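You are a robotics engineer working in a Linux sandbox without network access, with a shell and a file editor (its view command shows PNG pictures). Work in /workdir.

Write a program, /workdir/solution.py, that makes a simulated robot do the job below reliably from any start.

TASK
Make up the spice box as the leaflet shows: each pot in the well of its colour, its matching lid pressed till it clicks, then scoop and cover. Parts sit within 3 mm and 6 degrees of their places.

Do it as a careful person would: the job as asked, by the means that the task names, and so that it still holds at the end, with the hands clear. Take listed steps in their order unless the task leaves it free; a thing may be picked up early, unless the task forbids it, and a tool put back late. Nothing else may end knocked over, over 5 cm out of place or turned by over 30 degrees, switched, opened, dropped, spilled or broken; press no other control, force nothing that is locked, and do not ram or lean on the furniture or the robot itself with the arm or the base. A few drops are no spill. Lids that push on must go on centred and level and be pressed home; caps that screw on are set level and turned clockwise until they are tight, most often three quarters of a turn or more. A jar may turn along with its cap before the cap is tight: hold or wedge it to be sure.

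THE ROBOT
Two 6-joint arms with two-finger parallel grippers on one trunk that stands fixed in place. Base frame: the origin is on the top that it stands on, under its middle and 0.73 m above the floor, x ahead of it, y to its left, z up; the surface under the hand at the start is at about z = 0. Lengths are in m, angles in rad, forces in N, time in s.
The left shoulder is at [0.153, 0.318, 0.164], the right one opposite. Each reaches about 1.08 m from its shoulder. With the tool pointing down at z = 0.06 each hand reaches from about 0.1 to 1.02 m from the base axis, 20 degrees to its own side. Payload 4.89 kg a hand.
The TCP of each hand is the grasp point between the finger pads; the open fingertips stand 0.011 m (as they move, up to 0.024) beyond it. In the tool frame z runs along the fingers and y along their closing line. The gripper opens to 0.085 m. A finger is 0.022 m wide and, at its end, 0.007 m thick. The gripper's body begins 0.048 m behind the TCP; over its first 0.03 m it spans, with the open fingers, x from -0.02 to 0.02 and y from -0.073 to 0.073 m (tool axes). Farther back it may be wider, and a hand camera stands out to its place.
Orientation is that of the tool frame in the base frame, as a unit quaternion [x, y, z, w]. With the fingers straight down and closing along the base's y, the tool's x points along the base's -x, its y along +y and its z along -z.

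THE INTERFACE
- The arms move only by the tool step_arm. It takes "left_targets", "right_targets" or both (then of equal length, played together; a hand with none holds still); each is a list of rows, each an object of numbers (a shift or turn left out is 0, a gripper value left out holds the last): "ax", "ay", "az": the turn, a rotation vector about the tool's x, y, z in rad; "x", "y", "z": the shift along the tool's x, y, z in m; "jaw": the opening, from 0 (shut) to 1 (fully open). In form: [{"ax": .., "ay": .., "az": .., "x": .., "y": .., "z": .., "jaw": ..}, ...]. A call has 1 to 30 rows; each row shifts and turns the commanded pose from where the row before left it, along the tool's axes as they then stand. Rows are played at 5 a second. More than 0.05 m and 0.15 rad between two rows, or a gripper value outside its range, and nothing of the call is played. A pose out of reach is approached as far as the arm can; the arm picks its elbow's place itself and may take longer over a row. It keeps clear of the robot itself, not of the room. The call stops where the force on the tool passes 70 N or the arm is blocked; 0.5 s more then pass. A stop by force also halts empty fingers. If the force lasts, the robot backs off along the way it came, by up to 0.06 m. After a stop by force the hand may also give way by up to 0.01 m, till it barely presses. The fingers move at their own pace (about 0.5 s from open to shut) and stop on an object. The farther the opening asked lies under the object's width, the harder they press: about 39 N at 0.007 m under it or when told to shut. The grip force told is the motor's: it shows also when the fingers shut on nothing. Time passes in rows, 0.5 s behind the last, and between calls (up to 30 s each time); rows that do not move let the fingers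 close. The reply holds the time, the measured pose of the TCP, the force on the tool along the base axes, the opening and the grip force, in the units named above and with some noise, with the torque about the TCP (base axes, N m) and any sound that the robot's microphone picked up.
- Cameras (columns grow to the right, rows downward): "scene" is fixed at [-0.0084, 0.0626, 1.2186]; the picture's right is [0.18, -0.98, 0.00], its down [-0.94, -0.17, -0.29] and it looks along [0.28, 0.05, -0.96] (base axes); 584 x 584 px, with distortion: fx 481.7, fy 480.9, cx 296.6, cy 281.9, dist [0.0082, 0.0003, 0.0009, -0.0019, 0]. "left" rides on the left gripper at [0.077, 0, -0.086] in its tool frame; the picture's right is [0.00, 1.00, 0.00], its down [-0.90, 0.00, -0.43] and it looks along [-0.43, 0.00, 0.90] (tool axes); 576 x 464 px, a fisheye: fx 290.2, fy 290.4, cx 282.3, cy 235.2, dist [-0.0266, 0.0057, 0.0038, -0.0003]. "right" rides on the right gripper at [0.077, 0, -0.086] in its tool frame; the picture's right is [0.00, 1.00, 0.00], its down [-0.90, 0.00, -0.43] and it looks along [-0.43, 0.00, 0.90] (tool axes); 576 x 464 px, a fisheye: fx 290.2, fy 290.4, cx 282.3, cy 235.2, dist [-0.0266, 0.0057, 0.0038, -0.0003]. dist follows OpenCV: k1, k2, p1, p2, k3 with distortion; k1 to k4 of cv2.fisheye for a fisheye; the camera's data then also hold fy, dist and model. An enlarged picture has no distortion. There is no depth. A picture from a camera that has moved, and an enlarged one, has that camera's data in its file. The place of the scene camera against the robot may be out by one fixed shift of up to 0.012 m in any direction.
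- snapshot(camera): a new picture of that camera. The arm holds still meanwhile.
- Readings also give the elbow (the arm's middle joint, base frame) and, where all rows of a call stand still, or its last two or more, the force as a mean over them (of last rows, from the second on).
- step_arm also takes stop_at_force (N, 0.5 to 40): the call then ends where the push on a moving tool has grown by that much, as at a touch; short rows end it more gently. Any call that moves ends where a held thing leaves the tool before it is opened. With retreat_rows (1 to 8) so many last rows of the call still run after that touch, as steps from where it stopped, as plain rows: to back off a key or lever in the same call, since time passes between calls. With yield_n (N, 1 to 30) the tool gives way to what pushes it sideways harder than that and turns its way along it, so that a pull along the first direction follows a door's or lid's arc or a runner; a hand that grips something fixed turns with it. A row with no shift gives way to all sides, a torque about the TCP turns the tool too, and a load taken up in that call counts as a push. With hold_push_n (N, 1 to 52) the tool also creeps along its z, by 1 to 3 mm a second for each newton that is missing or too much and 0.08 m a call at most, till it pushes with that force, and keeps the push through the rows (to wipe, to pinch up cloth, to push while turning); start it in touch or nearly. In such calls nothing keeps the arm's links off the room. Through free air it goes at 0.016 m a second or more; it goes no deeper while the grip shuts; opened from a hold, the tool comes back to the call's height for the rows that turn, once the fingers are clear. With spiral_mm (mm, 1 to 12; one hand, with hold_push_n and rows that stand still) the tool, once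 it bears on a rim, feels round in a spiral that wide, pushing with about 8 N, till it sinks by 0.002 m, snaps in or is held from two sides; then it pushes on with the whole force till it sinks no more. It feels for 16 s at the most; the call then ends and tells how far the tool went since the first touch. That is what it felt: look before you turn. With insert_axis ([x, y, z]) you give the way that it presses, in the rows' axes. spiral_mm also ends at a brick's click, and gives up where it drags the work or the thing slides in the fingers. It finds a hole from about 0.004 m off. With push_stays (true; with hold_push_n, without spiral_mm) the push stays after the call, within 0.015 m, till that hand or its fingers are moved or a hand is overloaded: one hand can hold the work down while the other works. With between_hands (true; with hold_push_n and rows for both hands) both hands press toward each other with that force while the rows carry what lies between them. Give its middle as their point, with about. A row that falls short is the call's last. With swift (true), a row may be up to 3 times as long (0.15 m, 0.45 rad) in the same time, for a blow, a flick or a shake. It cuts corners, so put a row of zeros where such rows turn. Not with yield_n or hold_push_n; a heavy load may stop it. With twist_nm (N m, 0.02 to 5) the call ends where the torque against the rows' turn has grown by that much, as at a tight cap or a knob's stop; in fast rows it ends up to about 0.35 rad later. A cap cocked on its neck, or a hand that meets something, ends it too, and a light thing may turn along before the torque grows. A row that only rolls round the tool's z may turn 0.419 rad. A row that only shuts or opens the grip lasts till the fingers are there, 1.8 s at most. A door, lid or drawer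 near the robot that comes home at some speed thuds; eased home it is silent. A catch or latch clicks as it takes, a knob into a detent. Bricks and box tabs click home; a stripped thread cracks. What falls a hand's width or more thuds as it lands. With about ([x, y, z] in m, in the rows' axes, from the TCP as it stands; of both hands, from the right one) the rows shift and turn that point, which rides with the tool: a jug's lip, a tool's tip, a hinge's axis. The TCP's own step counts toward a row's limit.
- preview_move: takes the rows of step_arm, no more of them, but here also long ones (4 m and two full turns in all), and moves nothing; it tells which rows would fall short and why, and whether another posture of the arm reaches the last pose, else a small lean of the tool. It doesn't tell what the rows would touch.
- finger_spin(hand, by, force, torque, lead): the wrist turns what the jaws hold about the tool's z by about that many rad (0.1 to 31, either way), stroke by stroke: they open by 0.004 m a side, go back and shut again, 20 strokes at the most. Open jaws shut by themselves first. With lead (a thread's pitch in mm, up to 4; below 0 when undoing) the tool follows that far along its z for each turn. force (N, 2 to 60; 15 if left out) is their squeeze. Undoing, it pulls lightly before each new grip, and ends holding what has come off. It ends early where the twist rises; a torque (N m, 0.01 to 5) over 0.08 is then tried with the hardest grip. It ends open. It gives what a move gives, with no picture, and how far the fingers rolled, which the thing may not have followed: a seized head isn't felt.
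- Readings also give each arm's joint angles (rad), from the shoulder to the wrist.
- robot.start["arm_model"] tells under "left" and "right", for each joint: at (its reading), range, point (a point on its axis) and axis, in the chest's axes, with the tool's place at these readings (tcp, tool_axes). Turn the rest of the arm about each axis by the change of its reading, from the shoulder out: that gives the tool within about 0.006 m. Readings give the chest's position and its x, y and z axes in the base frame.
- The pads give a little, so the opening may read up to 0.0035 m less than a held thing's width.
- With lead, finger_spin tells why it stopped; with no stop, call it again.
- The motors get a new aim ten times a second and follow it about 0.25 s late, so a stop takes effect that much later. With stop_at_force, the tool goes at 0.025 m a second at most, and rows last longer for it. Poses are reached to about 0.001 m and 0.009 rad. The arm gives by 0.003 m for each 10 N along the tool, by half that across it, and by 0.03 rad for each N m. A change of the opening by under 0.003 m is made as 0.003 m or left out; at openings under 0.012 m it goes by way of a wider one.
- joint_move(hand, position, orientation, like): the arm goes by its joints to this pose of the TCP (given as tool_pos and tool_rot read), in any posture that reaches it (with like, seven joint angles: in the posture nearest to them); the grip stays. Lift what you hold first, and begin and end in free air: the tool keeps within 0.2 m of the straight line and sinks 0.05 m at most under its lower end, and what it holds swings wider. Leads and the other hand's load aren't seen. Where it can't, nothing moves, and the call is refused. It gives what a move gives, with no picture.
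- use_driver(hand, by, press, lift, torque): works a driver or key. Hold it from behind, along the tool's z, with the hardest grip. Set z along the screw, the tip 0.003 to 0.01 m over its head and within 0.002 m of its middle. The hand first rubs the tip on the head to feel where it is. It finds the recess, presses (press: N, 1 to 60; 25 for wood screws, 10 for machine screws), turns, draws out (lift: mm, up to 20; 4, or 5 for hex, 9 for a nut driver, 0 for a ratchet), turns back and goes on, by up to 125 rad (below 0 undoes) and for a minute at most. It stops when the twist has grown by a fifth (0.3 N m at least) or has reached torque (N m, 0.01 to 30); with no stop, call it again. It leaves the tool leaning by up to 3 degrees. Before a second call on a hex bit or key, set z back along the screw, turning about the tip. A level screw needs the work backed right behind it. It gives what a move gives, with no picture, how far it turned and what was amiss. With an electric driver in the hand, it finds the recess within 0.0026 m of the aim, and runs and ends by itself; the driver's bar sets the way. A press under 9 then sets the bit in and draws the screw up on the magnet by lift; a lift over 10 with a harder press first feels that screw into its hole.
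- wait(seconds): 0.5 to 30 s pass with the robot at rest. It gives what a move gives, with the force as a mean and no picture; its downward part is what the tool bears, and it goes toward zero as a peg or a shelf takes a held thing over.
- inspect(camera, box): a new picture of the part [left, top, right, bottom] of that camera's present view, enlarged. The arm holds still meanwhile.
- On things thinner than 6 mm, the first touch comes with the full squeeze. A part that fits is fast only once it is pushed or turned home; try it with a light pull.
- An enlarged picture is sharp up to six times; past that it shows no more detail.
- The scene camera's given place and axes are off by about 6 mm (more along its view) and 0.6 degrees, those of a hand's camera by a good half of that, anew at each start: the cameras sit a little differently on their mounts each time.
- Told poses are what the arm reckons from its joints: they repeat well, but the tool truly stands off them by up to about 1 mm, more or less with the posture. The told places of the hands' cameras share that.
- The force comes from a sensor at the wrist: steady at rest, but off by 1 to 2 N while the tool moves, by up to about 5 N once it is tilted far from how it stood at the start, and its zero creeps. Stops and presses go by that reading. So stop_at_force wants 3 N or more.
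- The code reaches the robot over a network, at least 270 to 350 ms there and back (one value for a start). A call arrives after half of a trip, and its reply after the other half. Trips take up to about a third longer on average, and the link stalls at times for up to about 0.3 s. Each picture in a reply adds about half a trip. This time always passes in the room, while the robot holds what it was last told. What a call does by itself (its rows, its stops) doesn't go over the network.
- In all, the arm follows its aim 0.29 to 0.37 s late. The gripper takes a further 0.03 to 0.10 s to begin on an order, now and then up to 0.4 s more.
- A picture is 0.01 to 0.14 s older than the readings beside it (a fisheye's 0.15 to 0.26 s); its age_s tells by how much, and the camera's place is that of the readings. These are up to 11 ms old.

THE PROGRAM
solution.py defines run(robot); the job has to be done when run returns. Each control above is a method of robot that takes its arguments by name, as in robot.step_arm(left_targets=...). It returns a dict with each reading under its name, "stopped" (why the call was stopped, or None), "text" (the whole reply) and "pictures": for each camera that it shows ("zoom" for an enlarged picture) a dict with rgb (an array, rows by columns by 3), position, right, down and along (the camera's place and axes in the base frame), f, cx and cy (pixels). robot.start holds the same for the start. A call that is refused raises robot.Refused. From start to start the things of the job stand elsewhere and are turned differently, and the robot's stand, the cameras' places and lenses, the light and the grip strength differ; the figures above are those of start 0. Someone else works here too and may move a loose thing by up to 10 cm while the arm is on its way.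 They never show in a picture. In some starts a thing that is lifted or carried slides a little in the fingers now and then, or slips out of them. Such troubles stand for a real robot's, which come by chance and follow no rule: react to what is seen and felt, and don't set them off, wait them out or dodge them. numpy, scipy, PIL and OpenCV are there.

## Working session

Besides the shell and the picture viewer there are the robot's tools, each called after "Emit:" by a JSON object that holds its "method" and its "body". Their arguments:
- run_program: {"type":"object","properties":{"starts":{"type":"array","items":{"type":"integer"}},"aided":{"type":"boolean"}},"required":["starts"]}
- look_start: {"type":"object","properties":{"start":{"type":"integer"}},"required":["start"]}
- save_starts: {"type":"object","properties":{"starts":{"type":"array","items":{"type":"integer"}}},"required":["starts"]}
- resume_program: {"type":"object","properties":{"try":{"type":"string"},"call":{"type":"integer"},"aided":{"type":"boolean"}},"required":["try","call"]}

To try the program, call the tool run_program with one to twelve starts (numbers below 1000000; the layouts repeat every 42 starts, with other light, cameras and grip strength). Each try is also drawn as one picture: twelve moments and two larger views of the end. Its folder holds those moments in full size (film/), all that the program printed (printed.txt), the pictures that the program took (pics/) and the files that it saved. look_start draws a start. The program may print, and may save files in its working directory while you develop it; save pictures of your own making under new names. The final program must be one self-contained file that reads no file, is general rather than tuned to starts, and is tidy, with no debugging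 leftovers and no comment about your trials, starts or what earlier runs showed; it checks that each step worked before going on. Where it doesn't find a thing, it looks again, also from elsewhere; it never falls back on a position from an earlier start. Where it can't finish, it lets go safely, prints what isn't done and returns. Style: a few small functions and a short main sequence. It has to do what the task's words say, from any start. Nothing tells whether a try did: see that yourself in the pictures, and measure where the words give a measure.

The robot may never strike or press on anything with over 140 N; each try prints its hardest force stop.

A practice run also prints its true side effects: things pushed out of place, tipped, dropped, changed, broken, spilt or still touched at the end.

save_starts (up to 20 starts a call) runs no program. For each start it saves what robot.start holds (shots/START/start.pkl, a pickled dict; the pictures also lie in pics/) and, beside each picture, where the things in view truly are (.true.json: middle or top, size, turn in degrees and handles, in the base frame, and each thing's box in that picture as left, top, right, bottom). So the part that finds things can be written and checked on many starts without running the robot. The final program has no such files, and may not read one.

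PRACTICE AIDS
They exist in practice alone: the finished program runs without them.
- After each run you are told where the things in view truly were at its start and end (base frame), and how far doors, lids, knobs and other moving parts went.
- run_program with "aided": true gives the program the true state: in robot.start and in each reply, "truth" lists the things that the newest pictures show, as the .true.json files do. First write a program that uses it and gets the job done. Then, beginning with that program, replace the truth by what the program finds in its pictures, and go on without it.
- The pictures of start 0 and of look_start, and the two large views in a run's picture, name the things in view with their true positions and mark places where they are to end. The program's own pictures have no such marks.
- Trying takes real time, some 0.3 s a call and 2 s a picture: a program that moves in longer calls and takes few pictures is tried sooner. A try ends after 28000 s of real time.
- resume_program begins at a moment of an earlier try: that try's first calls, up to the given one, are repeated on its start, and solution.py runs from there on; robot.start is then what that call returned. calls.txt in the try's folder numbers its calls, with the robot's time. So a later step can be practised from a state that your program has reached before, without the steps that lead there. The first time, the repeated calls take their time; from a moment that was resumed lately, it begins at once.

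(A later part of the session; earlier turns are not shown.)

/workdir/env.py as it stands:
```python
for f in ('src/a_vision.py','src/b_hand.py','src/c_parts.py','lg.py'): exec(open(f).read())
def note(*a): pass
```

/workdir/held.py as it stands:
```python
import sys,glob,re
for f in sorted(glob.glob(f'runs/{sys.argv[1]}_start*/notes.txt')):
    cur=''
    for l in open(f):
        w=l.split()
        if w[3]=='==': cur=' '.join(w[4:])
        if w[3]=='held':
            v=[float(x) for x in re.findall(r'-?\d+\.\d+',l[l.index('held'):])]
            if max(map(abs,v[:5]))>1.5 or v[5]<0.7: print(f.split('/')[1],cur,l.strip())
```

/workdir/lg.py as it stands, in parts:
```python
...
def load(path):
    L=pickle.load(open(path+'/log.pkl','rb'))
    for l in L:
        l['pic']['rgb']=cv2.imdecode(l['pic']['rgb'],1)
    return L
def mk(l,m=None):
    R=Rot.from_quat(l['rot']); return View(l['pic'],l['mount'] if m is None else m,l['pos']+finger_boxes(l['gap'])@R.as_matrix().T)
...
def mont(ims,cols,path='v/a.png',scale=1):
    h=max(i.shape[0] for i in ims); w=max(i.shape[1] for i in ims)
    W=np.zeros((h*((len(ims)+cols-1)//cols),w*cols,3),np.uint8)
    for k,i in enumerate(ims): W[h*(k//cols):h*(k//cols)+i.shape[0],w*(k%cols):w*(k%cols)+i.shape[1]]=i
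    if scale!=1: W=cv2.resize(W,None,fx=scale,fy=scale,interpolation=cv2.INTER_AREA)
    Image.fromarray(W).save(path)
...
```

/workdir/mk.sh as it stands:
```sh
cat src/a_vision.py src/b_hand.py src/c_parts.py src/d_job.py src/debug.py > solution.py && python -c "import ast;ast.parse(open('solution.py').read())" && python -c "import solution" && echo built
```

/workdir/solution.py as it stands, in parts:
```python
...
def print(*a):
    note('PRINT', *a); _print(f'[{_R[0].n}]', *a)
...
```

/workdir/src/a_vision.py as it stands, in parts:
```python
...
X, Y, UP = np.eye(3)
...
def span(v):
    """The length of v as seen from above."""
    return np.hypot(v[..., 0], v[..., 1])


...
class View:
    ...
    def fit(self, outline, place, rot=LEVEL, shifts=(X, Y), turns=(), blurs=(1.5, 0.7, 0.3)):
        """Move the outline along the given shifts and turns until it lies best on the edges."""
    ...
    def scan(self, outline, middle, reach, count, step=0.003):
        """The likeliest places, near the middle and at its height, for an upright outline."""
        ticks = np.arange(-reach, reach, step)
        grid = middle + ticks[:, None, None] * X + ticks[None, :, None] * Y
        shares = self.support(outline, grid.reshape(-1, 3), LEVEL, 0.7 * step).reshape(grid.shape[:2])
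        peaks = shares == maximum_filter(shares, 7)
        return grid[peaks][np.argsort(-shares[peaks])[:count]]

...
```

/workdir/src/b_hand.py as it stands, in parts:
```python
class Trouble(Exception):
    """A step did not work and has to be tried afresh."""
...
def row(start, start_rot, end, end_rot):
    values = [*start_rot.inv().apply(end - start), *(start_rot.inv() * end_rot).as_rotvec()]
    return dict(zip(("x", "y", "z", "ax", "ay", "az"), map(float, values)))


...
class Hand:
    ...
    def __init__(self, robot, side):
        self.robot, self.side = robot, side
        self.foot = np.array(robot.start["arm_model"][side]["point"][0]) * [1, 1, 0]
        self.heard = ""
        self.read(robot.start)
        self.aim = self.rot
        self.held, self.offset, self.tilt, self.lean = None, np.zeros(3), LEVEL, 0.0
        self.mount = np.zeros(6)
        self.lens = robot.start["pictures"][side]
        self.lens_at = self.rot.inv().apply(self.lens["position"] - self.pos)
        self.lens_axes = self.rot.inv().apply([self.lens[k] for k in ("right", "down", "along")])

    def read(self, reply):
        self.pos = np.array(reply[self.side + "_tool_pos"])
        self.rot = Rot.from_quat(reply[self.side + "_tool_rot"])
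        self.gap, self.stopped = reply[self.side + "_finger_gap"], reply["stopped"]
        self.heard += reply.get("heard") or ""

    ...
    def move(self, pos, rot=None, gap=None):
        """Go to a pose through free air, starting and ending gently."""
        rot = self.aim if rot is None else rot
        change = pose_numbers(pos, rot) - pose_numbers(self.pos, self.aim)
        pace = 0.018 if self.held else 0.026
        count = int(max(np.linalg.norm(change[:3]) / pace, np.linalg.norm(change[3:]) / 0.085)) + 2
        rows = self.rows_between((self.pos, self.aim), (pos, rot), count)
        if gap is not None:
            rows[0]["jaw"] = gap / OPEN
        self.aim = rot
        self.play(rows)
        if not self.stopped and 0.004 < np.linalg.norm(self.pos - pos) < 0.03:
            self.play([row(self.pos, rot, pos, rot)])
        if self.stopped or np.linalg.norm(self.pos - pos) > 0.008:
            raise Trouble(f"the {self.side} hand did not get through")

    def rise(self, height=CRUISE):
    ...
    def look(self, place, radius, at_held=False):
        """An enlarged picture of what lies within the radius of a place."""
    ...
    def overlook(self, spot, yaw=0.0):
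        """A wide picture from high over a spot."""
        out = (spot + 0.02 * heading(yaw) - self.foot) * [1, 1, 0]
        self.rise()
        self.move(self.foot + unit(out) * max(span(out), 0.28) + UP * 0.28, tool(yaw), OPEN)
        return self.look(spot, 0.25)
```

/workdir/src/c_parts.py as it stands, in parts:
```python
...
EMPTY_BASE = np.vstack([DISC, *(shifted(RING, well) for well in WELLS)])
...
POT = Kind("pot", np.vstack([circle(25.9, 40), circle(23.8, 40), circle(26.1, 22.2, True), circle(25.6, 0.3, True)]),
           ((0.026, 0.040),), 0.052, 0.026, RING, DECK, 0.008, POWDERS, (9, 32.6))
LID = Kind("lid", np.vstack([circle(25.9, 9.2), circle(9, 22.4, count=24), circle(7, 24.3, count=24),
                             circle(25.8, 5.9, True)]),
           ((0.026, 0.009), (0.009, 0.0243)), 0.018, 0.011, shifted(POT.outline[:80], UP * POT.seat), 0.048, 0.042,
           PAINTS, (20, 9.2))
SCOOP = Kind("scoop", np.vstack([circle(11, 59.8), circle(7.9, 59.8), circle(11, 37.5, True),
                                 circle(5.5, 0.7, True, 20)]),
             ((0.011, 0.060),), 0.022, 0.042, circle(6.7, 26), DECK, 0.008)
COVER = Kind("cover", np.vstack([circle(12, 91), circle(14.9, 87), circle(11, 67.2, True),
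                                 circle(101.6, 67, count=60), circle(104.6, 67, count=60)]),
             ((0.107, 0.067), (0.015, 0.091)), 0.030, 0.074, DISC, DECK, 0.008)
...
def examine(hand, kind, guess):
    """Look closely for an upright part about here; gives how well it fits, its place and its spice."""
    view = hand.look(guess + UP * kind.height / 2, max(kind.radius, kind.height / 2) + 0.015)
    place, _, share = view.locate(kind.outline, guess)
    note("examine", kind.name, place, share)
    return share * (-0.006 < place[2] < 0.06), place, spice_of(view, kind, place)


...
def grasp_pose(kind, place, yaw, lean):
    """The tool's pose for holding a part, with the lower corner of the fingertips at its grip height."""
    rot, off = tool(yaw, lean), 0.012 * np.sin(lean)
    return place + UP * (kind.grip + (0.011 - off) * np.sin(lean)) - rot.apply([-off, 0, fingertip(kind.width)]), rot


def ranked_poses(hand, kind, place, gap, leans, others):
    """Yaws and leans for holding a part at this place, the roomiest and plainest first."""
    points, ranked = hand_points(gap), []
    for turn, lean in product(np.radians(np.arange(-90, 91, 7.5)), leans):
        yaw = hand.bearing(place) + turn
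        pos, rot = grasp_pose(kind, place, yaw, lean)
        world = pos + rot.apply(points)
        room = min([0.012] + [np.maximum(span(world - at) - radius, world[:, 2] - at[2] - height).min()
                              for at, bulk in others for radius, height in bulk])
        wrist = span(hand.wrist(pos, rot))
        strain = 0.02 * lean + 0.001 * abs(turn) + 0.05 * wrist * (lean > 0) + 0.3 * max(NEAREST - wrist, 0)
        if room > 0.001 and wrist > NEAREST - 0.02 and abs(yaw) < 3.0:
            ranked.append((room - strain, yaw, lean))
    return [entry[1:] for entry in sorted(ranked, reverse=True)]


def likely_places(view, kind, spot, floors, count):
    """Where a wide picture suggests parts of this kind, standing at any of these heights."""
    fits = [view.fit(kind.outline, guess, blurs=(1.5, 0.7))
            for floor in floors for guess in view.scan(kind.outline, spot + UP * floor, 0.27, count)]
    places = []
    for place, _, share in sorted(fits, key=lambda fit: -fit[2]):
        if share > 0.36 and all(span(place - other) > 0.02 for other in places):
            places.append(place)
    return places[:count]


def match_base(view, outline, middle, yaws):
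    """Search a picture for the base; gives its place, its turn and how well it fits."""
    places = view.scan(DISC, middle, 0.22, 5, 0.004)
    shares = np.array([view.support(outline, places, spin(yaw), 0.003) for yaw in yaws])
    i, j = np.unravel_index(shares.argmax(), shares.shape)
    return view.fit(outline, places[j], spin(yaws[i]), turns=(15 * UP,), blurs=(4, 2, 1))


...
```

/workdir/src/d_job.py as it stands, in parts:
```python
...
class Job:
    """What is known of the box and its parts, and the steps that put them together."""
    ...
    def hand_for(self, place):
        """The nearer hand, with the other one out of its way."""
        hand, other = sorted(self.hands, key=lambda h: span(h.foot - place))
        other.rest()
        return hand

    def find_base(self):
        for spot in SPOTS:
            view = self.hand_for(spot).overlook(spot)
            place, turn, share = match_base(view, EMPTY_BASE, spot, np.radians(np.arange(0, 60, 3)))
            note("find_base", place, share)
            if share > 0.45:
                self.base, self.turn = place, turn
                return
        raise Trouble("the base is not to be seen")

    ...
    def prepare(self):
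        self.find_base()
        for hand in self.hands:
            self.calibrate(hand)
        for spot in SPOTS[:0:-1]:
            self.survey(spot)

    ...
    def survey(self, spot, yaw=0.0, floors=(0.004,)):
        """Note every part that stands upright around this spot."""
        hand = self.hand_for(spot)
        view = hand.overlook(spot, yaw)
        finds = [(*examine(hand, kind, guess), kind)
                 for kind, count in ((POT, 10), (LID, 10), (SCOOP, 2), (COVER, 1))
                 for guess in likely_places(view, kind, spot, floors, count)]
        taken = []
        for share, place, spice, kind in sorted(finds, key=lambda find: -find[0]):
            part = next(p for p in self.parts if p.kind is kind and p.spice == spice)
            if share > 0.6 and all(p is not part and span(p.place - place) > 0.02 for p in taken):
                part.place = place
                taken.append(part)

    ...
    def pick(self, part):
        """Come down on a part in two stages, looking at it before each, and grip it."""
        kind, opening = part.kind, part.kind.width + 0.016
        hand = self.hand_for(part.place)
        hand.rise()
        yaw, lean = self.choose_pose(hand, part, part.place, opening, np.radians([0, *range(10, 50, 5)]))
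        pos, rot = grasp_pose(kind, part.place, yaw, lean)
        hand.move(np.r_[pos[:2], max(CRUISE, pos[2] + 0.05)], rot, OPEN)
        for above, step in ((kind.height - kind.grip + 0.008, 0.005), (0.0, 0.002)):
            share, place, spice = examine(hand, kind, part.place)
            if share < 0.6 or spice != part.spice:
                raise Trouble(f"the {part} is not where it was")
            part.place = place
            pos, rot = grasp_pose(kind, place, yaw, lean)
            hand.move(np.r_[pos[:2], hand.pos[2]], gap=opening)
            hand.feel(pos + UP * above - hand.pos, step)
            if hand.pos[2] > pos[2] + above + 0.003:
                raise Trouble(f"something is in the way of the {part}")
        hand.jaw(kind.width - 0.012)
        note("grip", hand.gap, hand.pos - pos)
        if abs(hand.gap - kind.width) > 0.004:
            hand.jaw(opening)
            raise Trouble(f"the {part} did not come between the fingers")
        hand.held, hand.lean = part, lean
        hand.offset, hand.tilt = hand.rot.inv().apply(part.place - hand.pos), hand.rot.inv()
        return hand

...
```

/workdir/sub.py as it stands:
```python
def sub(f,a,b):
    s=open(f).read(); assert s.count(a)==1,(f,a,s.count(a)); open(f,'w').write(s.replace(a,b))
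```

View /workdir/v/a.png

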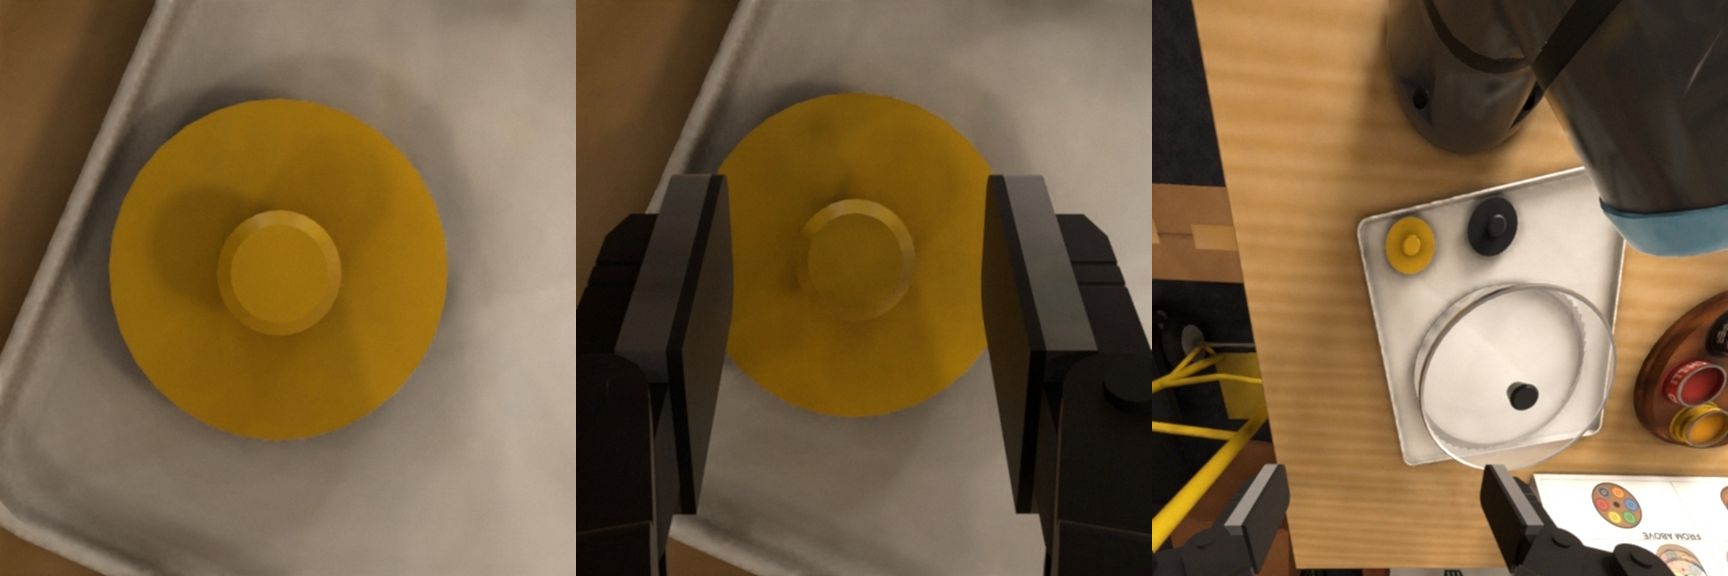

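```bash
cd /workdir && cat src/a_vision.py src/b_hand.py src/c_parts.py > solution.py && cat >> solution.py <<'E'

def note(*a): pass
def run(robot):
    s=robot.start; rot=Rot.from_quat(s['right_tool_rot']); pos=np.array(s['right_tool_pos']); print(pos,s['right_ft_force'],s['right_joint angles'],s['right_elbow'])
    goal,r=grasp_pose(LID,np.array([0.2153,-0.4692,0.0033]),np.radians(-55.3),np.radians(30)); print(goal)
    rows=[row(np.zeros(3),rot,(goal-pos)/11,rot)]*11
    print(robot.preview_move(right_targets=rows)['text'])
    print(robot.step_arm(right_targets=rows,stop_at_force=4)['text'])
    print(robot.wait(seconds=1)['text'])
E
```

```text
(no output)
```

Emit:
{"method": "resume_program", "body": {"try": "018_start49", "call": 235}}

```text
start 49: the program ran to its end; ended at 430 s after 3 calls; force stops 0; side effects: none; picture: runs/019_start49/film.png
truly, at the start (base frame, m): spice box base middle [0.354, -0.054, 0.013], turned -86.0 degrees; chilli pot middle [0.389, 0.23, 0.024], turned -90.0 degrees; turmeric pot middle [0.303, 0.316, 0.024], turned -90.0 degrees; mint pot middle [0.389, 0.143, 0.024], turned -90.0 degrees; salt pot middle [0.304, 0.142, 0.024], turned -90.0 degrees; cumin pot middle [0.304, 0.229, 0.024], turned -90.0 degrees; pepper pot middle [0.388, 0.317, 0.024], turned -90.0 degrees; spice scoop middle [0.464, 0.23, 0.034], turned -90.0 degrees; spice box cover middle [0.357, -0.352, 0.05], turned -78.0 degrees; chilli lid middle [0.218, 0.229, 0.016], turned -90.0 degrees; turmeric lid middle [0.215, -0.47, 0.016], turned -78.0 degrees; mint lid middle [0.18, -0.299, 0.016], turned -78.0 degrees; salt lid middle [0.217, 0.316, 0.016], turned -90.0 degrees; cumin lid middle [0.218, 0.142, 0.016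], turned -90.0 degrees; pepper lid middle [0.198, -0.385, 0.016], turned -78.0 degrees; spice box leaflet middle [0.615, -0.059, 0.133], turned -91.0 degrees
truly, at the end (base frame, m): spice box base middle [0.354, -0.054, 0.013], turned -86.0 degrees; chilli pot middle [0.358, -0.121, 0.028], turned -166.0 degrees; turmeric pot middle [0.415, -0.085, 0.028], turned -114.0 degrees; mint pot middle [0.41, -0.016, 0.028], turned -101.0 degrees; salt pot middle [0.35, 0.013, 0.028], turned -44.0 degrees; cumin pot middle [0.294, -0.024, 0.028], turned -114.0 degrees; pepper pot middle [0.298, -0.091, 0.028], turned -137.0 degrees; spice scoop middle [0.464, 0.23, 0.034], turned -90.0 degrees; spice box cover middle [0.357, -0.352, 0.05], turned -78.0 degrees; chilli lid middle [0.218, 0.229, 0.016], turned -90.0 degrees; turmeric lid middle [0.215, -0.47, 0.016], turned -78.0 degrees; mint lid middle [0.411, -0.016, 0.055], turned -22.0 degrees; salt lid middle [0.217, 0.316, 0.016], turned -90.0 degrees; cumin lid middle [0.218, 0.142, 0.016], turned -90.0 degrees; pepper lid middle [0.198, -0.385, 0.016], turned -78.0 degrees; spice cover tray middle [0.316, -0.36, 0.006], turned -78.0 degrees
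[ 0.2194 -0.4753  0.0624] [-0.1, 0.2, 1.1] [-1.108, -0.382, 0.0, 2.602, 1.698, 1.637, -0.129] [-0.0051, -0.275, 0.5579]
[ 0.21928526 -0.47495545  0.04092529]
every row is in reach
time: 428.2
left_tool_pos: [0.3699, 0.4198, 0.2599]
left_tool_rot: [-0.001, 1.0, 0.003, 0.0]
left_ft_force: [0.2, -0.1, -0.1]
left_moment: [0.0, 0.03, -0.02]
left_finger_gap: 0.0852
left_grasp_force: 0.0
left_joint angles: [-0.443, -0.52, 0.0, 2.169, 1.653, 1.574, -0.442]
left_elbow: [-0.1281, 0.3228, 0.533]
right_tool_pos: [0.2192, -0.4746, 0.0513]
right_tool_rot: [0.447, 0.856, 0.122, -0.228]
right_ft_force: [0.3, 0.2, 0.7]
right_moment: [-0.02, -0.01, 0.03]
right_finger_gap: 0.0341
right_grasp_force: 0.0
right_joint angles: [-1.108, -0.353, 0.0, 2.623, 1.751, 1.637, -0.127]
right_elbow: [0.0009, -0.2862, 0.5631]
right joints allow a turn about the tool's z of: [0.0, -2.793]
chest position: [0.0001, 0.0001, 0.164]
chest axes: [[1.0, 0.0, 0.0], [0.0, 1.0, 0.0], [0.0, 0.0, 1.0]]
time: 430.0
left_tool_pos: [0.3699, 0.4198, 0.2599]
left_tool_rot: [-0.001, 1.0, 0.003, 0.0]
left_ft_force: [0.1, -0.2, -0.2]
left_mean force: [0.26, -0.13, -0.11]
left_moment: [0.04, -0.01, -0.02]
left_finger_gap: 0.0852
left_grasp_force: 0.0
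left_joint angles: [-0.443, -0.52, 0.0, 2.169, 1.653, 1.574, -0.442]
left_elbow: [-0.1281, 0.3228, 0.533]
right_tool_pos: [0.2192, -0.4745, 0.0513]
right_tool_rot: [0.447, 0.856, 0.122, -0.228]
right_ft_force: [0.2, 0.2, 0.7]
right_mean force: [0.17, 0.2, 0.8]
right_moment: [-0.02, -0.01, 0.02]
right_finger_gap: 0.0341
right_grasp_force: 0.1
right_joint angles: [-1.108, -0.353, 0.0, 2.623, 1.751, 1.637, -0.127]
right_elbow: [0.0009, -0.2862, 0.5631]
chest position: [0.0001, 0.0001, 0.164]
chest axes: [[1.0, 0.0, 0.0], [0.0, 1.0, 0.0], [0.0, 0.0, 1.0]]
```

```bash
cd /workdir && python - <<'E'
import pickle,glob,numpy as np
s=pickle.load(open(sorted(glob.glob('shots/*/start.pkl'))[0],'rb'))
for side in ('right','left'):
    m=s['arm_model'][side]
    for k,v in m.items(): print(side,k,np.round(v,4).tolist() if not isinstance(v,str) else v)
    print(s[side+'_joint angles'])
E
```

```text
right at [0.5505, 0.1918, 0.0, 1.2338, 1.4259, 1.5704, 0.551]
right range [[-2.9671, 2.9671], [-1.6581, 1.9548], [0.0, 0.0], [0.0349, 2.8623], [-1.1519, 4.7648], [-2.9671, 2.9671], [-3.0543, 3.0543]]
right point [[0.06, -0.42, 0.0], [-0.0122, -0.3024, 0.0], [-0.0122, -0.3024, 0.0], [0.1254, -0.3717, 0.4172], [0.4559, -0.1687, 0.474], [0.3895, -0.0605, 0.474], [0.4747, -0.0081, 0.374]]
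right axis [[0.0, 0.0, 1.0], [-0.5231, 0.8522, 0.0], [0.0, 0.0, 0.0], [-0.5231, 0.8522, 0.0], [0.5231, -0.8522, 0.0], [-0.8522, -0.5231, -0.0004], [0.0001, 0.0005, -1.0]]Traceback (most recent call last):
  File "<stdin>", line 5, in <module>
    return _wrapfunc(a, 'round', decimals=decimals, out=out)
    return _wrapit(obj, method, *args, **kwds)
    result = getattr(arr, method)(*args, **kwds)
numpy._core._exceptions._UFuncOutputCastingError: Cannot cast ufunc 'multiply' output from dtype('float64') to dtype('bool') with casting rule 'same_kind'
```

```bash
cd /workdir && python - <<'E'
from sub import sub
sub('src/b_hand.py','''        self.heard = ""
        self.read(robot.start)''','''        self.heard, self.awkward = "", []
        self.read(robot.start)''')
sub('src/b_hand.py','''            raise Trouble(f"the {self.side} hand did not get through")
''','''            self.give_up(pos, rot)

    def give_up(self, pos, rot):
        """Note a pose that was not reached, so that another is chosen next time."""
        self.awkward.append((pos, rot))
        raise Trouble(f"the {self.side} hand did not get through")
''')
sub('src/b_hand.py','''        """A wide picture from high over a spot."""''','''        """Bring the camera high over a spot."""''')
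sub('src/b_hand.py','''        return self.look(spot, 0.25)
''','')
sub('src/c_parts.py','''        if room > 0.001 and wrist''','''        strain += 0.02 * sum(span(pos - at) < 0.06 and (rot * bad.inv()).magnitude() < 0.5 for at, bad in hand.awkward)
        if room > 0.001 and wrist''')
sub('src/d_job.py','''                raise Trouble(f"something is in the way of the {part}")''','''                hand.give_up(pos, rot)''')
sub('src/c_parts.py','''def likely_places(view, kind, spot, floors, count):
    """Where a wide picture suggests parts of this kind, standing at any of these heights."""
    fits = [view.fit(kind.outline, guess, blurs=(1.5, 0.7))
            for floor in floors for guess in view.scan(kind.outline, spot + UP * floor, 0.27, count)]''','''def likely_places(patches, kind, floors, count):
    """Where pictures of patches of the table suggest parts of this kind, standing at any of these heights."""
    fits = [view.fit(kind.outline, guess, blurs=(1.5, 0.7)) for (view, middle, reach), floor in product(patches, floors)
            for guess in view.scan(kind.outline, middle + UP * floor, reach, count)]''')
sub('src/c_parts.py','if share > 0.36 and all(','if share > 0.33 and all(')
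sub('src/d_job.py','''            view = self.hand_for(spot).overlook(spot)
            place, turn, share = match_base(view, EMPTY_BASE,''','''            hand = self.hand_for(spot)
            hand.overlook(spot)
            place, turn, share = match_base(hand.look(spot, 0.25), EMPTY_BASE,''')
sub('src/d_job.py','''        view = hand.overlook(spot, yaw)
        finds = [(*examine(hand, kind, guess), kind)
                 for kind, count in ((POT, 10), (LID, 10), (SCOOP, 2), (COVER, 1))
                 for guess in likely_places(view, kind, spot, floors, count)]''','''        hand.overlook(spot, yaw)
        patches = [(spot, 0.27), *((spot + [x, y, 0], 0.14) for x, y in product((-0.1, 0.1), repeat=2))]
        patches = [(hand.look(middle, reach), middle, reach) for middle, reach in patches]
        finds = [(*examine(hand, kind, guess), kind)
                 for kind, count in ((POT, 12), (LID, 10), (SCOOP, 4), (COVER, 1))
                 for guess in likely_places(patches, kind, floors, count)]''')
E
cat src/a_vision.py src/b_hand.py src/c_parts.py src/d_job.py > solution.py && cat >> solution.py <<'E'

def run(robot):
    import time
    job=Job(robot); t=time.process_time(); job.prepare(); print('cpu',time.process_time()-t,[str(p) for p in job.parts if p.place is None])
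E
cat src/debug.py >> solution.py
```

```text
(no output)
```

Emit:
{"method": "run_program", "body": {"starts": [58,45,15,49], "aided": true}}

```text
start 58: the program ran to its end; ended at 124 s after 81 calls; force stops 0; side effects: none; picture: runs/020_start58/film.png
truly, at the start (base frame, m): spice box base middle [0.345, -0.094, 0.013], turned -96.0 degrees; chilli pot middle [0.387, 0.209, 0.024], turned -83.0 degrees; turmeric pot middle [0.292, 0.286, 0.024], turned -83.0 degrees; mint pot middle [0.397, 0.123, 0.024], turned -83.0 degrees; salt pot middle [0.312, 0.113, 0.024], turned -83.0 degrees; cumin pot middle [0.302, 0.199, 0.024], turned -83.0 degrees; pepper pot middle [0.377, 0.296, 0.024], turned -83.0 degrees; spice scoop middle [0.461, 0.218, 0.034], turned -83.0 degrees; spice box cover middle [0.357, -0.412, 0.05], turned -102.0 degrees; chilli lid middle [0.217, 0.189, 0.016], turned -83.0 degrees; turmeric lid middle [0.18, -0.464, 0.016], turned -102.0 degrees; mint lid middle [0.216, -0.294, 0.016], turned -102.0 degrees; salt lid middle [0.207, 0.276, 0.016], turned -83.0 degrees; cumin lid middle [0.227, 0.103, 0.016], turned -83.0 degrees; pepper lid middle [0.198, -0.379, 0.016], turned -102.0 degrees; spice box leaflet middle [0.625, -0.11, 0.133], turned -90.0 degrees
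truly, at the end (base frame, m): spice box base middle [0.345, -0.094, 0.013], turned -96.0 degrees; chilli pot middle [0.387, 0.209, 0.024], turned -83.0 degrees; turmeric pot middle [0.292, 0.286, 0.024], turned -83.0 degrees; mint pot middle [0.397, 0.123, 0.024], turned -83.0 degrees; salt pot middle [0.312, 0.113, 0.024], turned -83.0 degrees; cumin pot middle [0.302, 0.199, 0.024], turned -83.0 degrees; pepper pot middle [0.377, 0.296, 0.024], turned -83.0 degrees; spice scoop middle [0.461, 0.218, 0.034], turned -83.0 degrees; spice box cover middle [0.357, -0.412, 0.05], turned -102.0 degrees; chilli lid middle [0.217, 0.189, 0.016], turned -83.0 degrees; turmeric lid middle [0.18, -0.464, 0.016], turned -102.0 degrees; mint lid middle [0.216, -0.294, 0.016], turned -102.0 degrees; salt lid middle [0.207, 0.276, 0.016], turned -83.0 degrees; cumin lid middle [0.227, 0.103, 0.016], turned -83.0 degrees; pepper lid middle [0.198, -0.379, 0.016], turned -102.0 degrees; spice cover tray middle [0.316, -0.404, 0.006], turned -102.0 degrees
[81] cpu 34.876866674999995 []
calls 81 pictures 63 time 99.4

start 45: the program ran to its end; ended at 133 s after 82 calls; force stops 0; side effects: none; picture: runs/020_start45/film.png
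truly, at the start (base frame, m): spice box base middle [0.366, -0.11, 0.013], turned -85.0 degrees; chilli pot middle [0.398, 0.166, 0.024], turned -93.0 degrees; turmeric pot middle [0.318, 0.258, 0.024], turned -93.0 degrees; mint pot middle [0.393, 0.079, 0.024], turned -93.0 degrees; salt pot middle [0.308, 0.084, 0.024], turned -93.0 degrees; cumin pot middle [0.313, 0.171, 0.024], turned -93.0 degrees; pepper pot middle [0.403, 0.253, 0.024], turned -93.0 degrees; spice scoop middle [0.473, 0.162, 0.034], turned -93.0 degrees; spice box cover middle [0.362, -0.425, 0.05], turned -101.0 degrees; chilli lid middle [0.227, 0.176, 0.016], turned -93.0 degrees; turmeric lid middle [0.187, -0.481, 0.016], turned -101.0 degrees; mint lid middle [0.219, -0.31, 0.016], turned -101.0 degrees; salt lid middle [0.232, 0.263, 0.016], turned -93.0 degrees; cumin lid middle [0.222, 0.09, 0.016], turned -93.0 degrees; pepper lid middle [0.203, -0.395, 0.016], turned -101.0 degrees; spice box leaflet middle [0.625, -0.11, 0.133], turned -90.0 degrees
truly, at the end (base frame, m): spice box base middle [0.366, -0.11, 0.013], turned -85.0 degrees; chilli pot middle [0.398, 0.166, 0.024], turned -93.0 degrees; turmeric pot middle [0.318, 0.258, 0.024], turned -93.0 degrees; mint pot middle [0.393, 0.079, 0.024], turned -93.0 degrees; salt pot middle [0.308, 0.084, 0.024], turned -93.0 degrees; cumin pot middle [0.313, 0.171, 0.024], turned -93.0 degrees; pepper pot middle [0.403, 0.253, 0.024], turned -93.0 degrees; spice scoop middle [0.473, 0.162, 0.034], turned -93.0 degrees; spice box cover middle [0.362, -0.425, 0.05], turned -101.0 degrees; chilli lid middle [0.227, 0.176, 0.016], turned -93.0 degrees; turmeric lid middle [0.187, -0.481, 0.016], turned -101.0 degrees; mint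 lid middle [0.219, -0.31, 0.016], turned -101.0 degrees; salt lid middle [0.232, 0.263, 0.016], turned -93.0 degrees; cumin lid middle [0.222, 0.09, 0.016], turned -93.0 degrees; pepper lid middle [0.203, -0.395, 0.016], turned -101.0 degrees; spice cover tray middle [0.322, -0.417, 0.006], turned -101.0 degrees
[82] cpu 35.385181635 []
calls 82 pictures 64 time 104.8

start 15: the program ran to its end; ended at 129 s after 78 calls; force stops 0; side effects: none; picture: runs/020_start15/film.png
truly, at the start (base frame, m): spice box base middle [0.34, -0.06, 0.013], turned -90.0 degrees; chilli pot middle [0.399, 0.212, 0.024], turned -89.0 degrees; turmeric pot middle [0.312, 0.297, 0.024], turned -89.0 degrees; mint pot middle [0.401, 0.125, 0.024], turned -89.0 degrees; salt pot middle [0.316, 0.123, 0.024], turned -89.0 degrees; cumin pot middle [0.314, 0.21, 0.024], turned -89.0 degrees; pepper pot middle [0.397, 0.299, 0.024], turned -89.0 degrees; spice scoop middle [0.474, 0.213, 0.034], turned -89.0 degrees; spice box cover middle [0.358, -0.352, 0.05], turned -98.0 degrees; chilli lid middle [0.228, 0.208, 0.016], turned -89.0 degrees; turmeric lid middle [0.186, -0.417, 0.016], turned -98.0 degrees; mint lid middle [0.209, -0.244, 0.016], turned -98.0 degrees; salt lid middle [0.226, 0.295, 0.016], turned -89.0 degrees; cumin lid middle [0.23, 0.121, 0.016], turned -89.0 degrees; pepper lid middle [0.197, -0.33, 0.016], turned -98.0 degrees; spice box leaflet middle [0.625, -0.06, 0.133], turned -90.0 degrees
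truly, at the end (base frame, m): spice box base middle [0.34, -0.06, 0.013], turned -90.0 degrees; chilli pot middle [0.399, 0.212, 0.024], turned -89.0 degrees; turmeric pot middle [0.312, 0.297, 0.024], turned -89.0 degrees; mint pot middle [0.401, 0.125, 0.024], turned -89.0 degrees; salt pot middle [0.316, 0.123, 0.024], turned -89.0 degrees; cumin pot middle [0.314, 0.21, 0.024], turned -89.0 degrees; pepper pot middle [0.397, 0.299, 0.024], turned -89.0 degrees; spice scoop middle [0.474, 0.213, 0.034], turned -89.0 degrees; spice box cover middle [0.358, -0.352, 0.05], turned -98.0 degrees; chilli lid middle [0.228, 0.208, 0.016], turned -89.0 degrees; turmeric lid middle [0.186, -0.417, 0.016], turned -98.0 degrees; mint lid middle [0.209, -0.244, 0.016], turned -98.0 degrees; salt lid middle [0.226, 0.295, 0.016], turned -89.0 degrees; cumin lid middle [0.23, 0.121, 0.016], turned -89.0 degrees; pepper lid middle [0.197, -0.33, 0.016], turned -98.0 degrees; spice cover tray middle [0.317, -0.346, 0.006], turned -98.0 degrees
[78] cpu 34.548577405 []
calls 78 pictures 60 time 99.4

start 49: the program ran to its end; ended at 116 s after 77 calls; force stops 0; side effects: none; picture: runs/020_start49/film.png
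truly, at the start (base frame, m): spice box base middle [0.354, -0.054, 0.013], turned -86.0 degrees; chilli pot middle [0.389, 0.23, 0.024], turned -90.0 degrees; turmeric pot middle [0.303, 0.316, 0.024], turned -90.0 degrees; mint pot middle [0.389, 0.143, 0.024], turned -90.0 degrees; salt pot middle [0.304, 0.142, 0.024], turned -90.0 degrees; cumin pot middle [0.304, 0.229, 0.024], turned -90.0 degrees; pepper pot middle [0.388, 0.317, 0.024], turned -90.0 degrees; spice scoop middle [0.464, 0.23, 0.034], turned -90.0 degrees; spice box cover middle [0.357, -0.352, 0.05], turned -78.0 degrees; chilli lid middle [0.218, 0.229, 0.016], turned -90.0 degrees; turmeric lid middle [0.215, -0.47, 0.016], turned -78.0 degrees; mint lid middle [0.18, -0.299, 0.016], turned -78.0 degrees; salt lid middle [0.217, 0.316, 0.016], turned -90.0 degrees; cumin lid middle [0.218, 0.142, 0.016], turned -90.0 degrees; pepper lid middle [0.198, -0.385, 0.016], turned -78.0 degrees; spice box leaflet middle [0.615, -0.059, 0.133], turned -91.0 degrees
truly, at the end (base frame, m): spice box base middle [0.354, -0.054, 0.013], turned -86.0 degrees; chilli pot middle [0.389, 0.23, 0.024], turned -90.0 degrees; turmeric pot middle [0.303, 0.316, 0.024], turned -90.0 degrees; mint pot middle [0.389, 0.143, 0.024], turned -90.0 degrees; salt pot middle [0.304, 0.142, 0.024], turned -90.0 degrees; cumin pot middle [0.304, 0.229, 0.024], turned -90.0 degrees; pepper pot middle [0.388, 0.317, 0.024], turned -90.0 degrees; spice scoop middle [0.464, 0.23, 0.034], turned -90.0 degrees; spice box cover middle [0.357, -0.352, 0.05], turned -78.0 degrees; chilli lid middle [0.218, 0.229, 0.016], turned -90.0 degrees; turmeric lid middle [0.215, -0.47, 0.016], turned -78.0 degrees; mint lid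 middle [0.18, -0.299, 0.016], turned -78.0 degrees; salt lid middle [0.217, 0.316, 0.016], turned -90.0 degrees; cumin lid middle [0.218, 0.142, 0.016], turned -90.0 degrees; pepper lid middle [0.198, -0.385, 0.016], turned -78.0 degrees; spice cover tray middle [0.316, -0.36, 0.006], turned -78.0 degrees
[77] cpu 33.717665063000005 []
calls 77 pictures 59 time 89.8
```

```bash
cd /workdir && cat > t21.py <<'E'
exec(open('env.py').read())
K={k.name:k for k in (POT,LID,SCOOP,COVER)}
for run in sorted(glob.glob('runs/020_*')):
    L=load(run); S=[l for l in L if l['name'] in('survey','<listcomp>')]
    for g in (S[:5],S[5:10]):
        spot=g[0]['place']; P=[(mk(l),l['place'],0.27 if i==0 else 0.14) for i,l in enumerate(g)]
        for kn,k in K.items():
            true=[np.r_[t['centre'][:2],0.004] for t in g[0]['truth'] if t['name'].endswith(kn) and abs(t['centre'][1]-spot[1])<0.25]
            if not true: continue
            fits=sorted([v.fit(k.outline,q,blurs=(1.5,0.7)) for v,m,r in P for q in v.scan(k.outline,m+UP*0.004,r,10)],key=lambda f:-f[2])
            U=[]
            for f in fits:
                if all(span(f[0]-u[0])>0.02 for u in U): U.append(f)
            print(run[5:],kn,' '.join('%.2f%s'%(f[2],'*' if min(span(f[0]-t) for t in true)<0.01 else '') for f in U[:len(true)+4]))
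mont([p[0].rgb for p in P],3,scale=0.7)
E
python t21.py
```

```text
020_start15 lid 0.79* 0.78* 0.73* 0.42 0.36 0.35 0.31
020_start15 cover 0.77* 0.26 0.25 0.24 0.23
020_start15 pot 0.93* 0.89* 0.89* 0.88* 0.67* 0.58* 0.51 0.49 0.42 0.41
020_start15 lid 0.77* 0.76* 0.74* 0.58 0.56 0.55 0.54
020_start15 scoop 0.65* 0.51 0.45 0.34 0.28
020_start45 lid 0.72* 0.69* 0.56* 0.44 0.43 0.38 0.34
020_start45 cover 0.86* 0.25 0.22 0.22 0.21
020_start45 pot 1.02* 0.97* 0.96* 0.81* 0.67* 0.67* 0.54 0.42 0.42 0.37
020_start45 lid 0.78* 0.78* 0.75* 0.58 0.58 0.57 0.55
020_start45 scoop 0.66* 0.43 0.35 0.31 0.30
020_start49 lid 0.77* 0.73* 0.70* 0.41 0.38 0.32 0.27
020_start49 cover 0.82* 0.23 0.21 0.20 0.20
020_start49 pot 0.93* 0.92* 0.91* 0.85* 0.73* 0.73* 0.53 0.49 0.42 0.40
020_start49 lid 0.84* 0.82* 0.79* 0.56 0.53 0.53 0.52
020_start49 scoop 0.65* 0.46 0.41 0.40 0.40
020_start58 lid 0.77* 0.74* 0.70* 0.41 0.38 0.37 0.36
020_start58 cover 0.82* 0.24 0.23 0.23 0.22
020_start58 pot 0.90* 0.88* 0.87* 0.83* 0.72* 0.54* 0.44 0.38 0.37 0.31
020_start58 lid 0.77* 0.73* 0.72* 0.55 0.54 0.51 0.49
020_start58 scoop 0.59* 0.39 0.32 0.32 0.29
```

View /workdir/v/a.png

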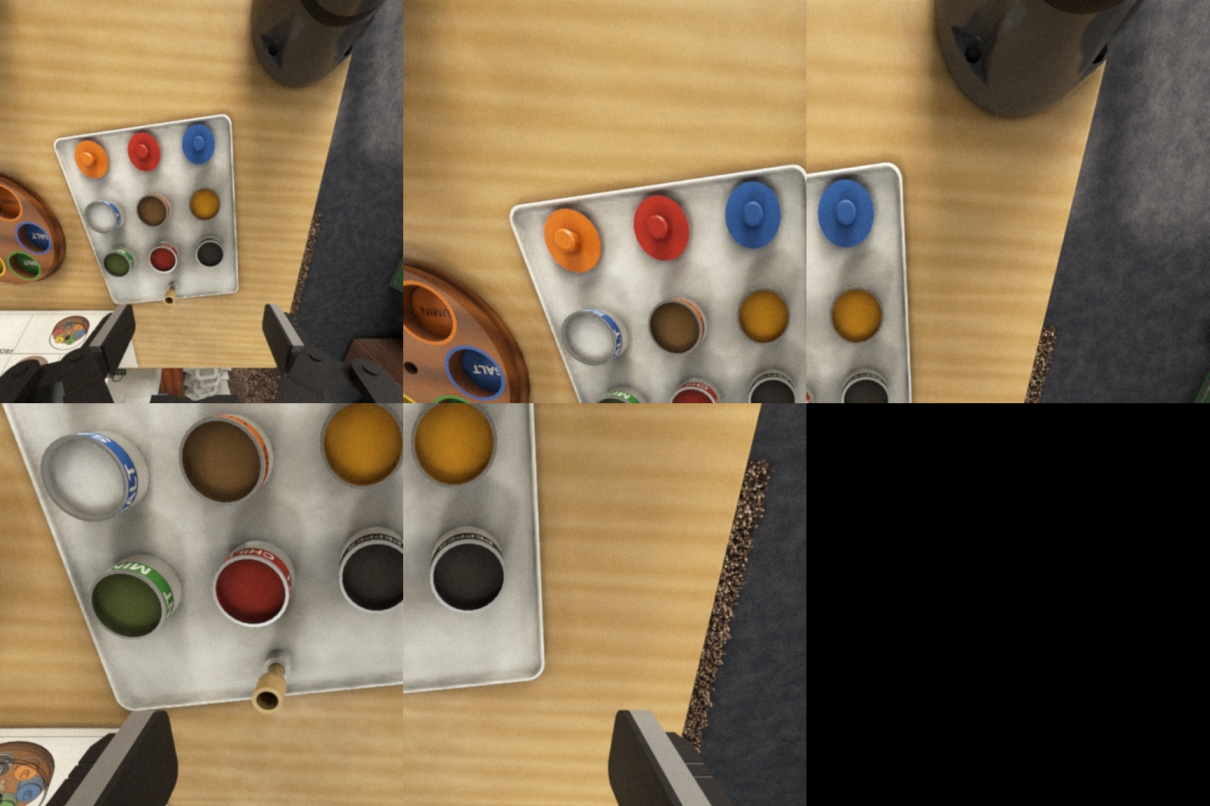

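```bash
cd /workdir && sed -i 's/((POT, 12), (LID, 10), (SCOOP, 4), (COVER, 1))/((POT, 10), (LID, 10), (SCOOP, 3), (COVER, 1))/' src/d_job.py && grep -H "left the fingers" runs/*/notes.txt | cut -c1-120; python held.py 018; python held.py 016;  python held.py 014; grep -B4 -A40 "left the fingers" runs/018_start57/notes.txt | awk '$NF>0.6 || $4!="examine"' | cut -c1-130 | head -30
```

```text
runs/016_start3/notes.txt:  81 p53   126.0 PRINT the mint pot has left the fingers
runs/016_start5/notes.txt: 193 p90   340.9 PRINT the cumin pot has left the fingers
runs/018_start45/notes.txt:  78 p50   136.4 PRINT the mint pot has left the fingers
runs/018_start57/notes.txt: 120 p56   210.6 PRINT the chilli pot has left the fingers
018_start42 turmeric pot 99 p51   172.9 held [-0.2 0.0 -3.2] [-0.1 0.2] 0.937
018_start42 chilli pot 121 p57   214.7 held [-0.3 -0.3 -3.2] [-0.2 0.1] 0.875
018_start42 pepper lid 346 p122  622.3 held [0.3 -0.4 2.8] [-1.5 0.2] 0.904
018_start44 chilli pot 129 p62   237.0 held [0.1 0.8 -3.4] [-0.2 -0.0] 0.945
018_start44 pepper pot 150 p68   281.8 held [0.7 -0.3 -3.5] [-0.2 0.0] 0.886
018_start44 turmeric lid 250 p92   478.3 held [0.6 -0.4 1.2] [2.9 -4.3] 0.975
018_start44 chilli lid 283 p98   547.3 held [-0.4 1.1 1.6] [2.7 1.7] 0.885
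018_start44 cover 451 p131  874.3 held [-1.4 1.3 -3.1] [1.1 -0.8] 0.777
018_start45 mint pot 118 p78   193.5 held [1.5 0.1 -2.0] [0.4 0.1] 0.874
018_start45 turmeric lid 291 p120  534.4 held [0.4 -0.5 2.5] [-3.3 4.0] 0.872
018_start46 cumin lid 345 p111  662.5 held [1.7 0.9 0.3] [-0.4 -0.1] 0.914
016_start14 salt lid 383 p115  694.5 held [-0.7 -0.2 2.4] [2.8 1.8] 0.913
016_start15 chilli lid 337 p124  625.2 held [-0.6 0.9 -0.2] [2.1 -2.9] 0.975
016_start5 mint pot 78 p49   129.6 held [1.7 1.0 -0.7] [-0.5 -0.3] 0.943
016_start5 chilli lid 344 p141  615.6 held [0.3 0.4 1.8] [0.2 0.3] 0.951
016_start5 salt lid 450 p159  809.4 held [0.5 1.8 0.1] [0.3 0.1] 0.899
014_start5 chilli pot 128 p61   221.5 held [0.8 1.6 -0.6] [-0.5 -0.3] 0.909
014_start9 chilli pot 123 p60   212.8 held [1.6 -0.6 0.3] [-0.0 0.3] 0.932
014_start9 turmeric lid 248 p90   452.5 held [-1.3 0.7 2.1] [-3.6 3.9] 0.841
 114 p56   198.9 examine pot [0.3989 0.2114 0.0038] 1.032
 117 p56   205.6 grip 0.052 [0.0013 0.0003 -0.0003]
 118 p56   205.6 pose chilli pot [-115.4 0.0]
 120 p56   210.6 PRINT stopped stopped in row 10 (left hand): the held thing left the tool; the commanded pose is now the measured
 120 p56   210.6 PRINT the chilli pot has left the fingers
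 124 p58   215.6 examine pot [0.3967 -0.0264 0.0082] 0.808
 125 p59   215.6 examine pot [0.3965 -0.0939 0.0088] 0.798
 127 p61   215.6 examine pot [0.3970 0.2984 0.0039] 0.893
 128 p62   215.6 examine pot [0.3138 0.2098 0.0037] 0.951
 129 p63   215.6 examine pot [0.3155 0.1227 0.0044] 0.967
 130 p64   215.6 examine pot [0.3777 0.1244 0.0043] 0.967
 132 p66   215.6 examine pot [0.3966 -0.0943 0.0082] 0.827
 134 p68   215.6 examine lid [0.2280 0.2078 0.0043] 0.826
 135 p69   215.6 examine lid [0.2296 0.1210 0.0040] 0.807
 136 p70   215.6 examine lid [0.2262 0.2948 0.0041] 0.853
 144 p78   215.6 examine scoop [0.4743 0.2134 0.0030] 0.850
 146 p79   215.6 pose chilli pot [-27.9 0.0]
 148 p80   245.6 examine pot [0.3780 0.1244 0.0040] 0.991
 151 p81   251.2 examine pot [0.3779 0.1244 0.0039] 0.991
 154 p81   257.7 grip 0.052 [0.0001 -0.0001 0.0006]
 155 p81   257.7 pose chilli pot [-115.4 0.0]
 158 p82   264.6 track_base [0.0001 -0.0003 0.0000] 0.736
 159 p83   264.6 mouth [0.2 -0.4 0.0] 0.924
 160 p84   264.6 held [-0.1 -0.3 -0.8] [0.1 0.2] 0.895
 163 p84   276.8 seated True [0.5 -0.6 -1.0] 
 166 p85   280.0 examine pot [0.3406 -0.1274 0.0079] 0.892
 166 p85   280.0 == pepper pot
 167 p85   280.0 pose pepper pot [-19.8 0.0]
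 169 p86   286.2 examine pot [0.3970 0.2982 0.0038] 1.011
 172 p87   292.0 examine pot [0.3971 0.2981 0.0038] 0.995
```

```bash
cd /workdir && sh mk.sh
```

```text
built
```

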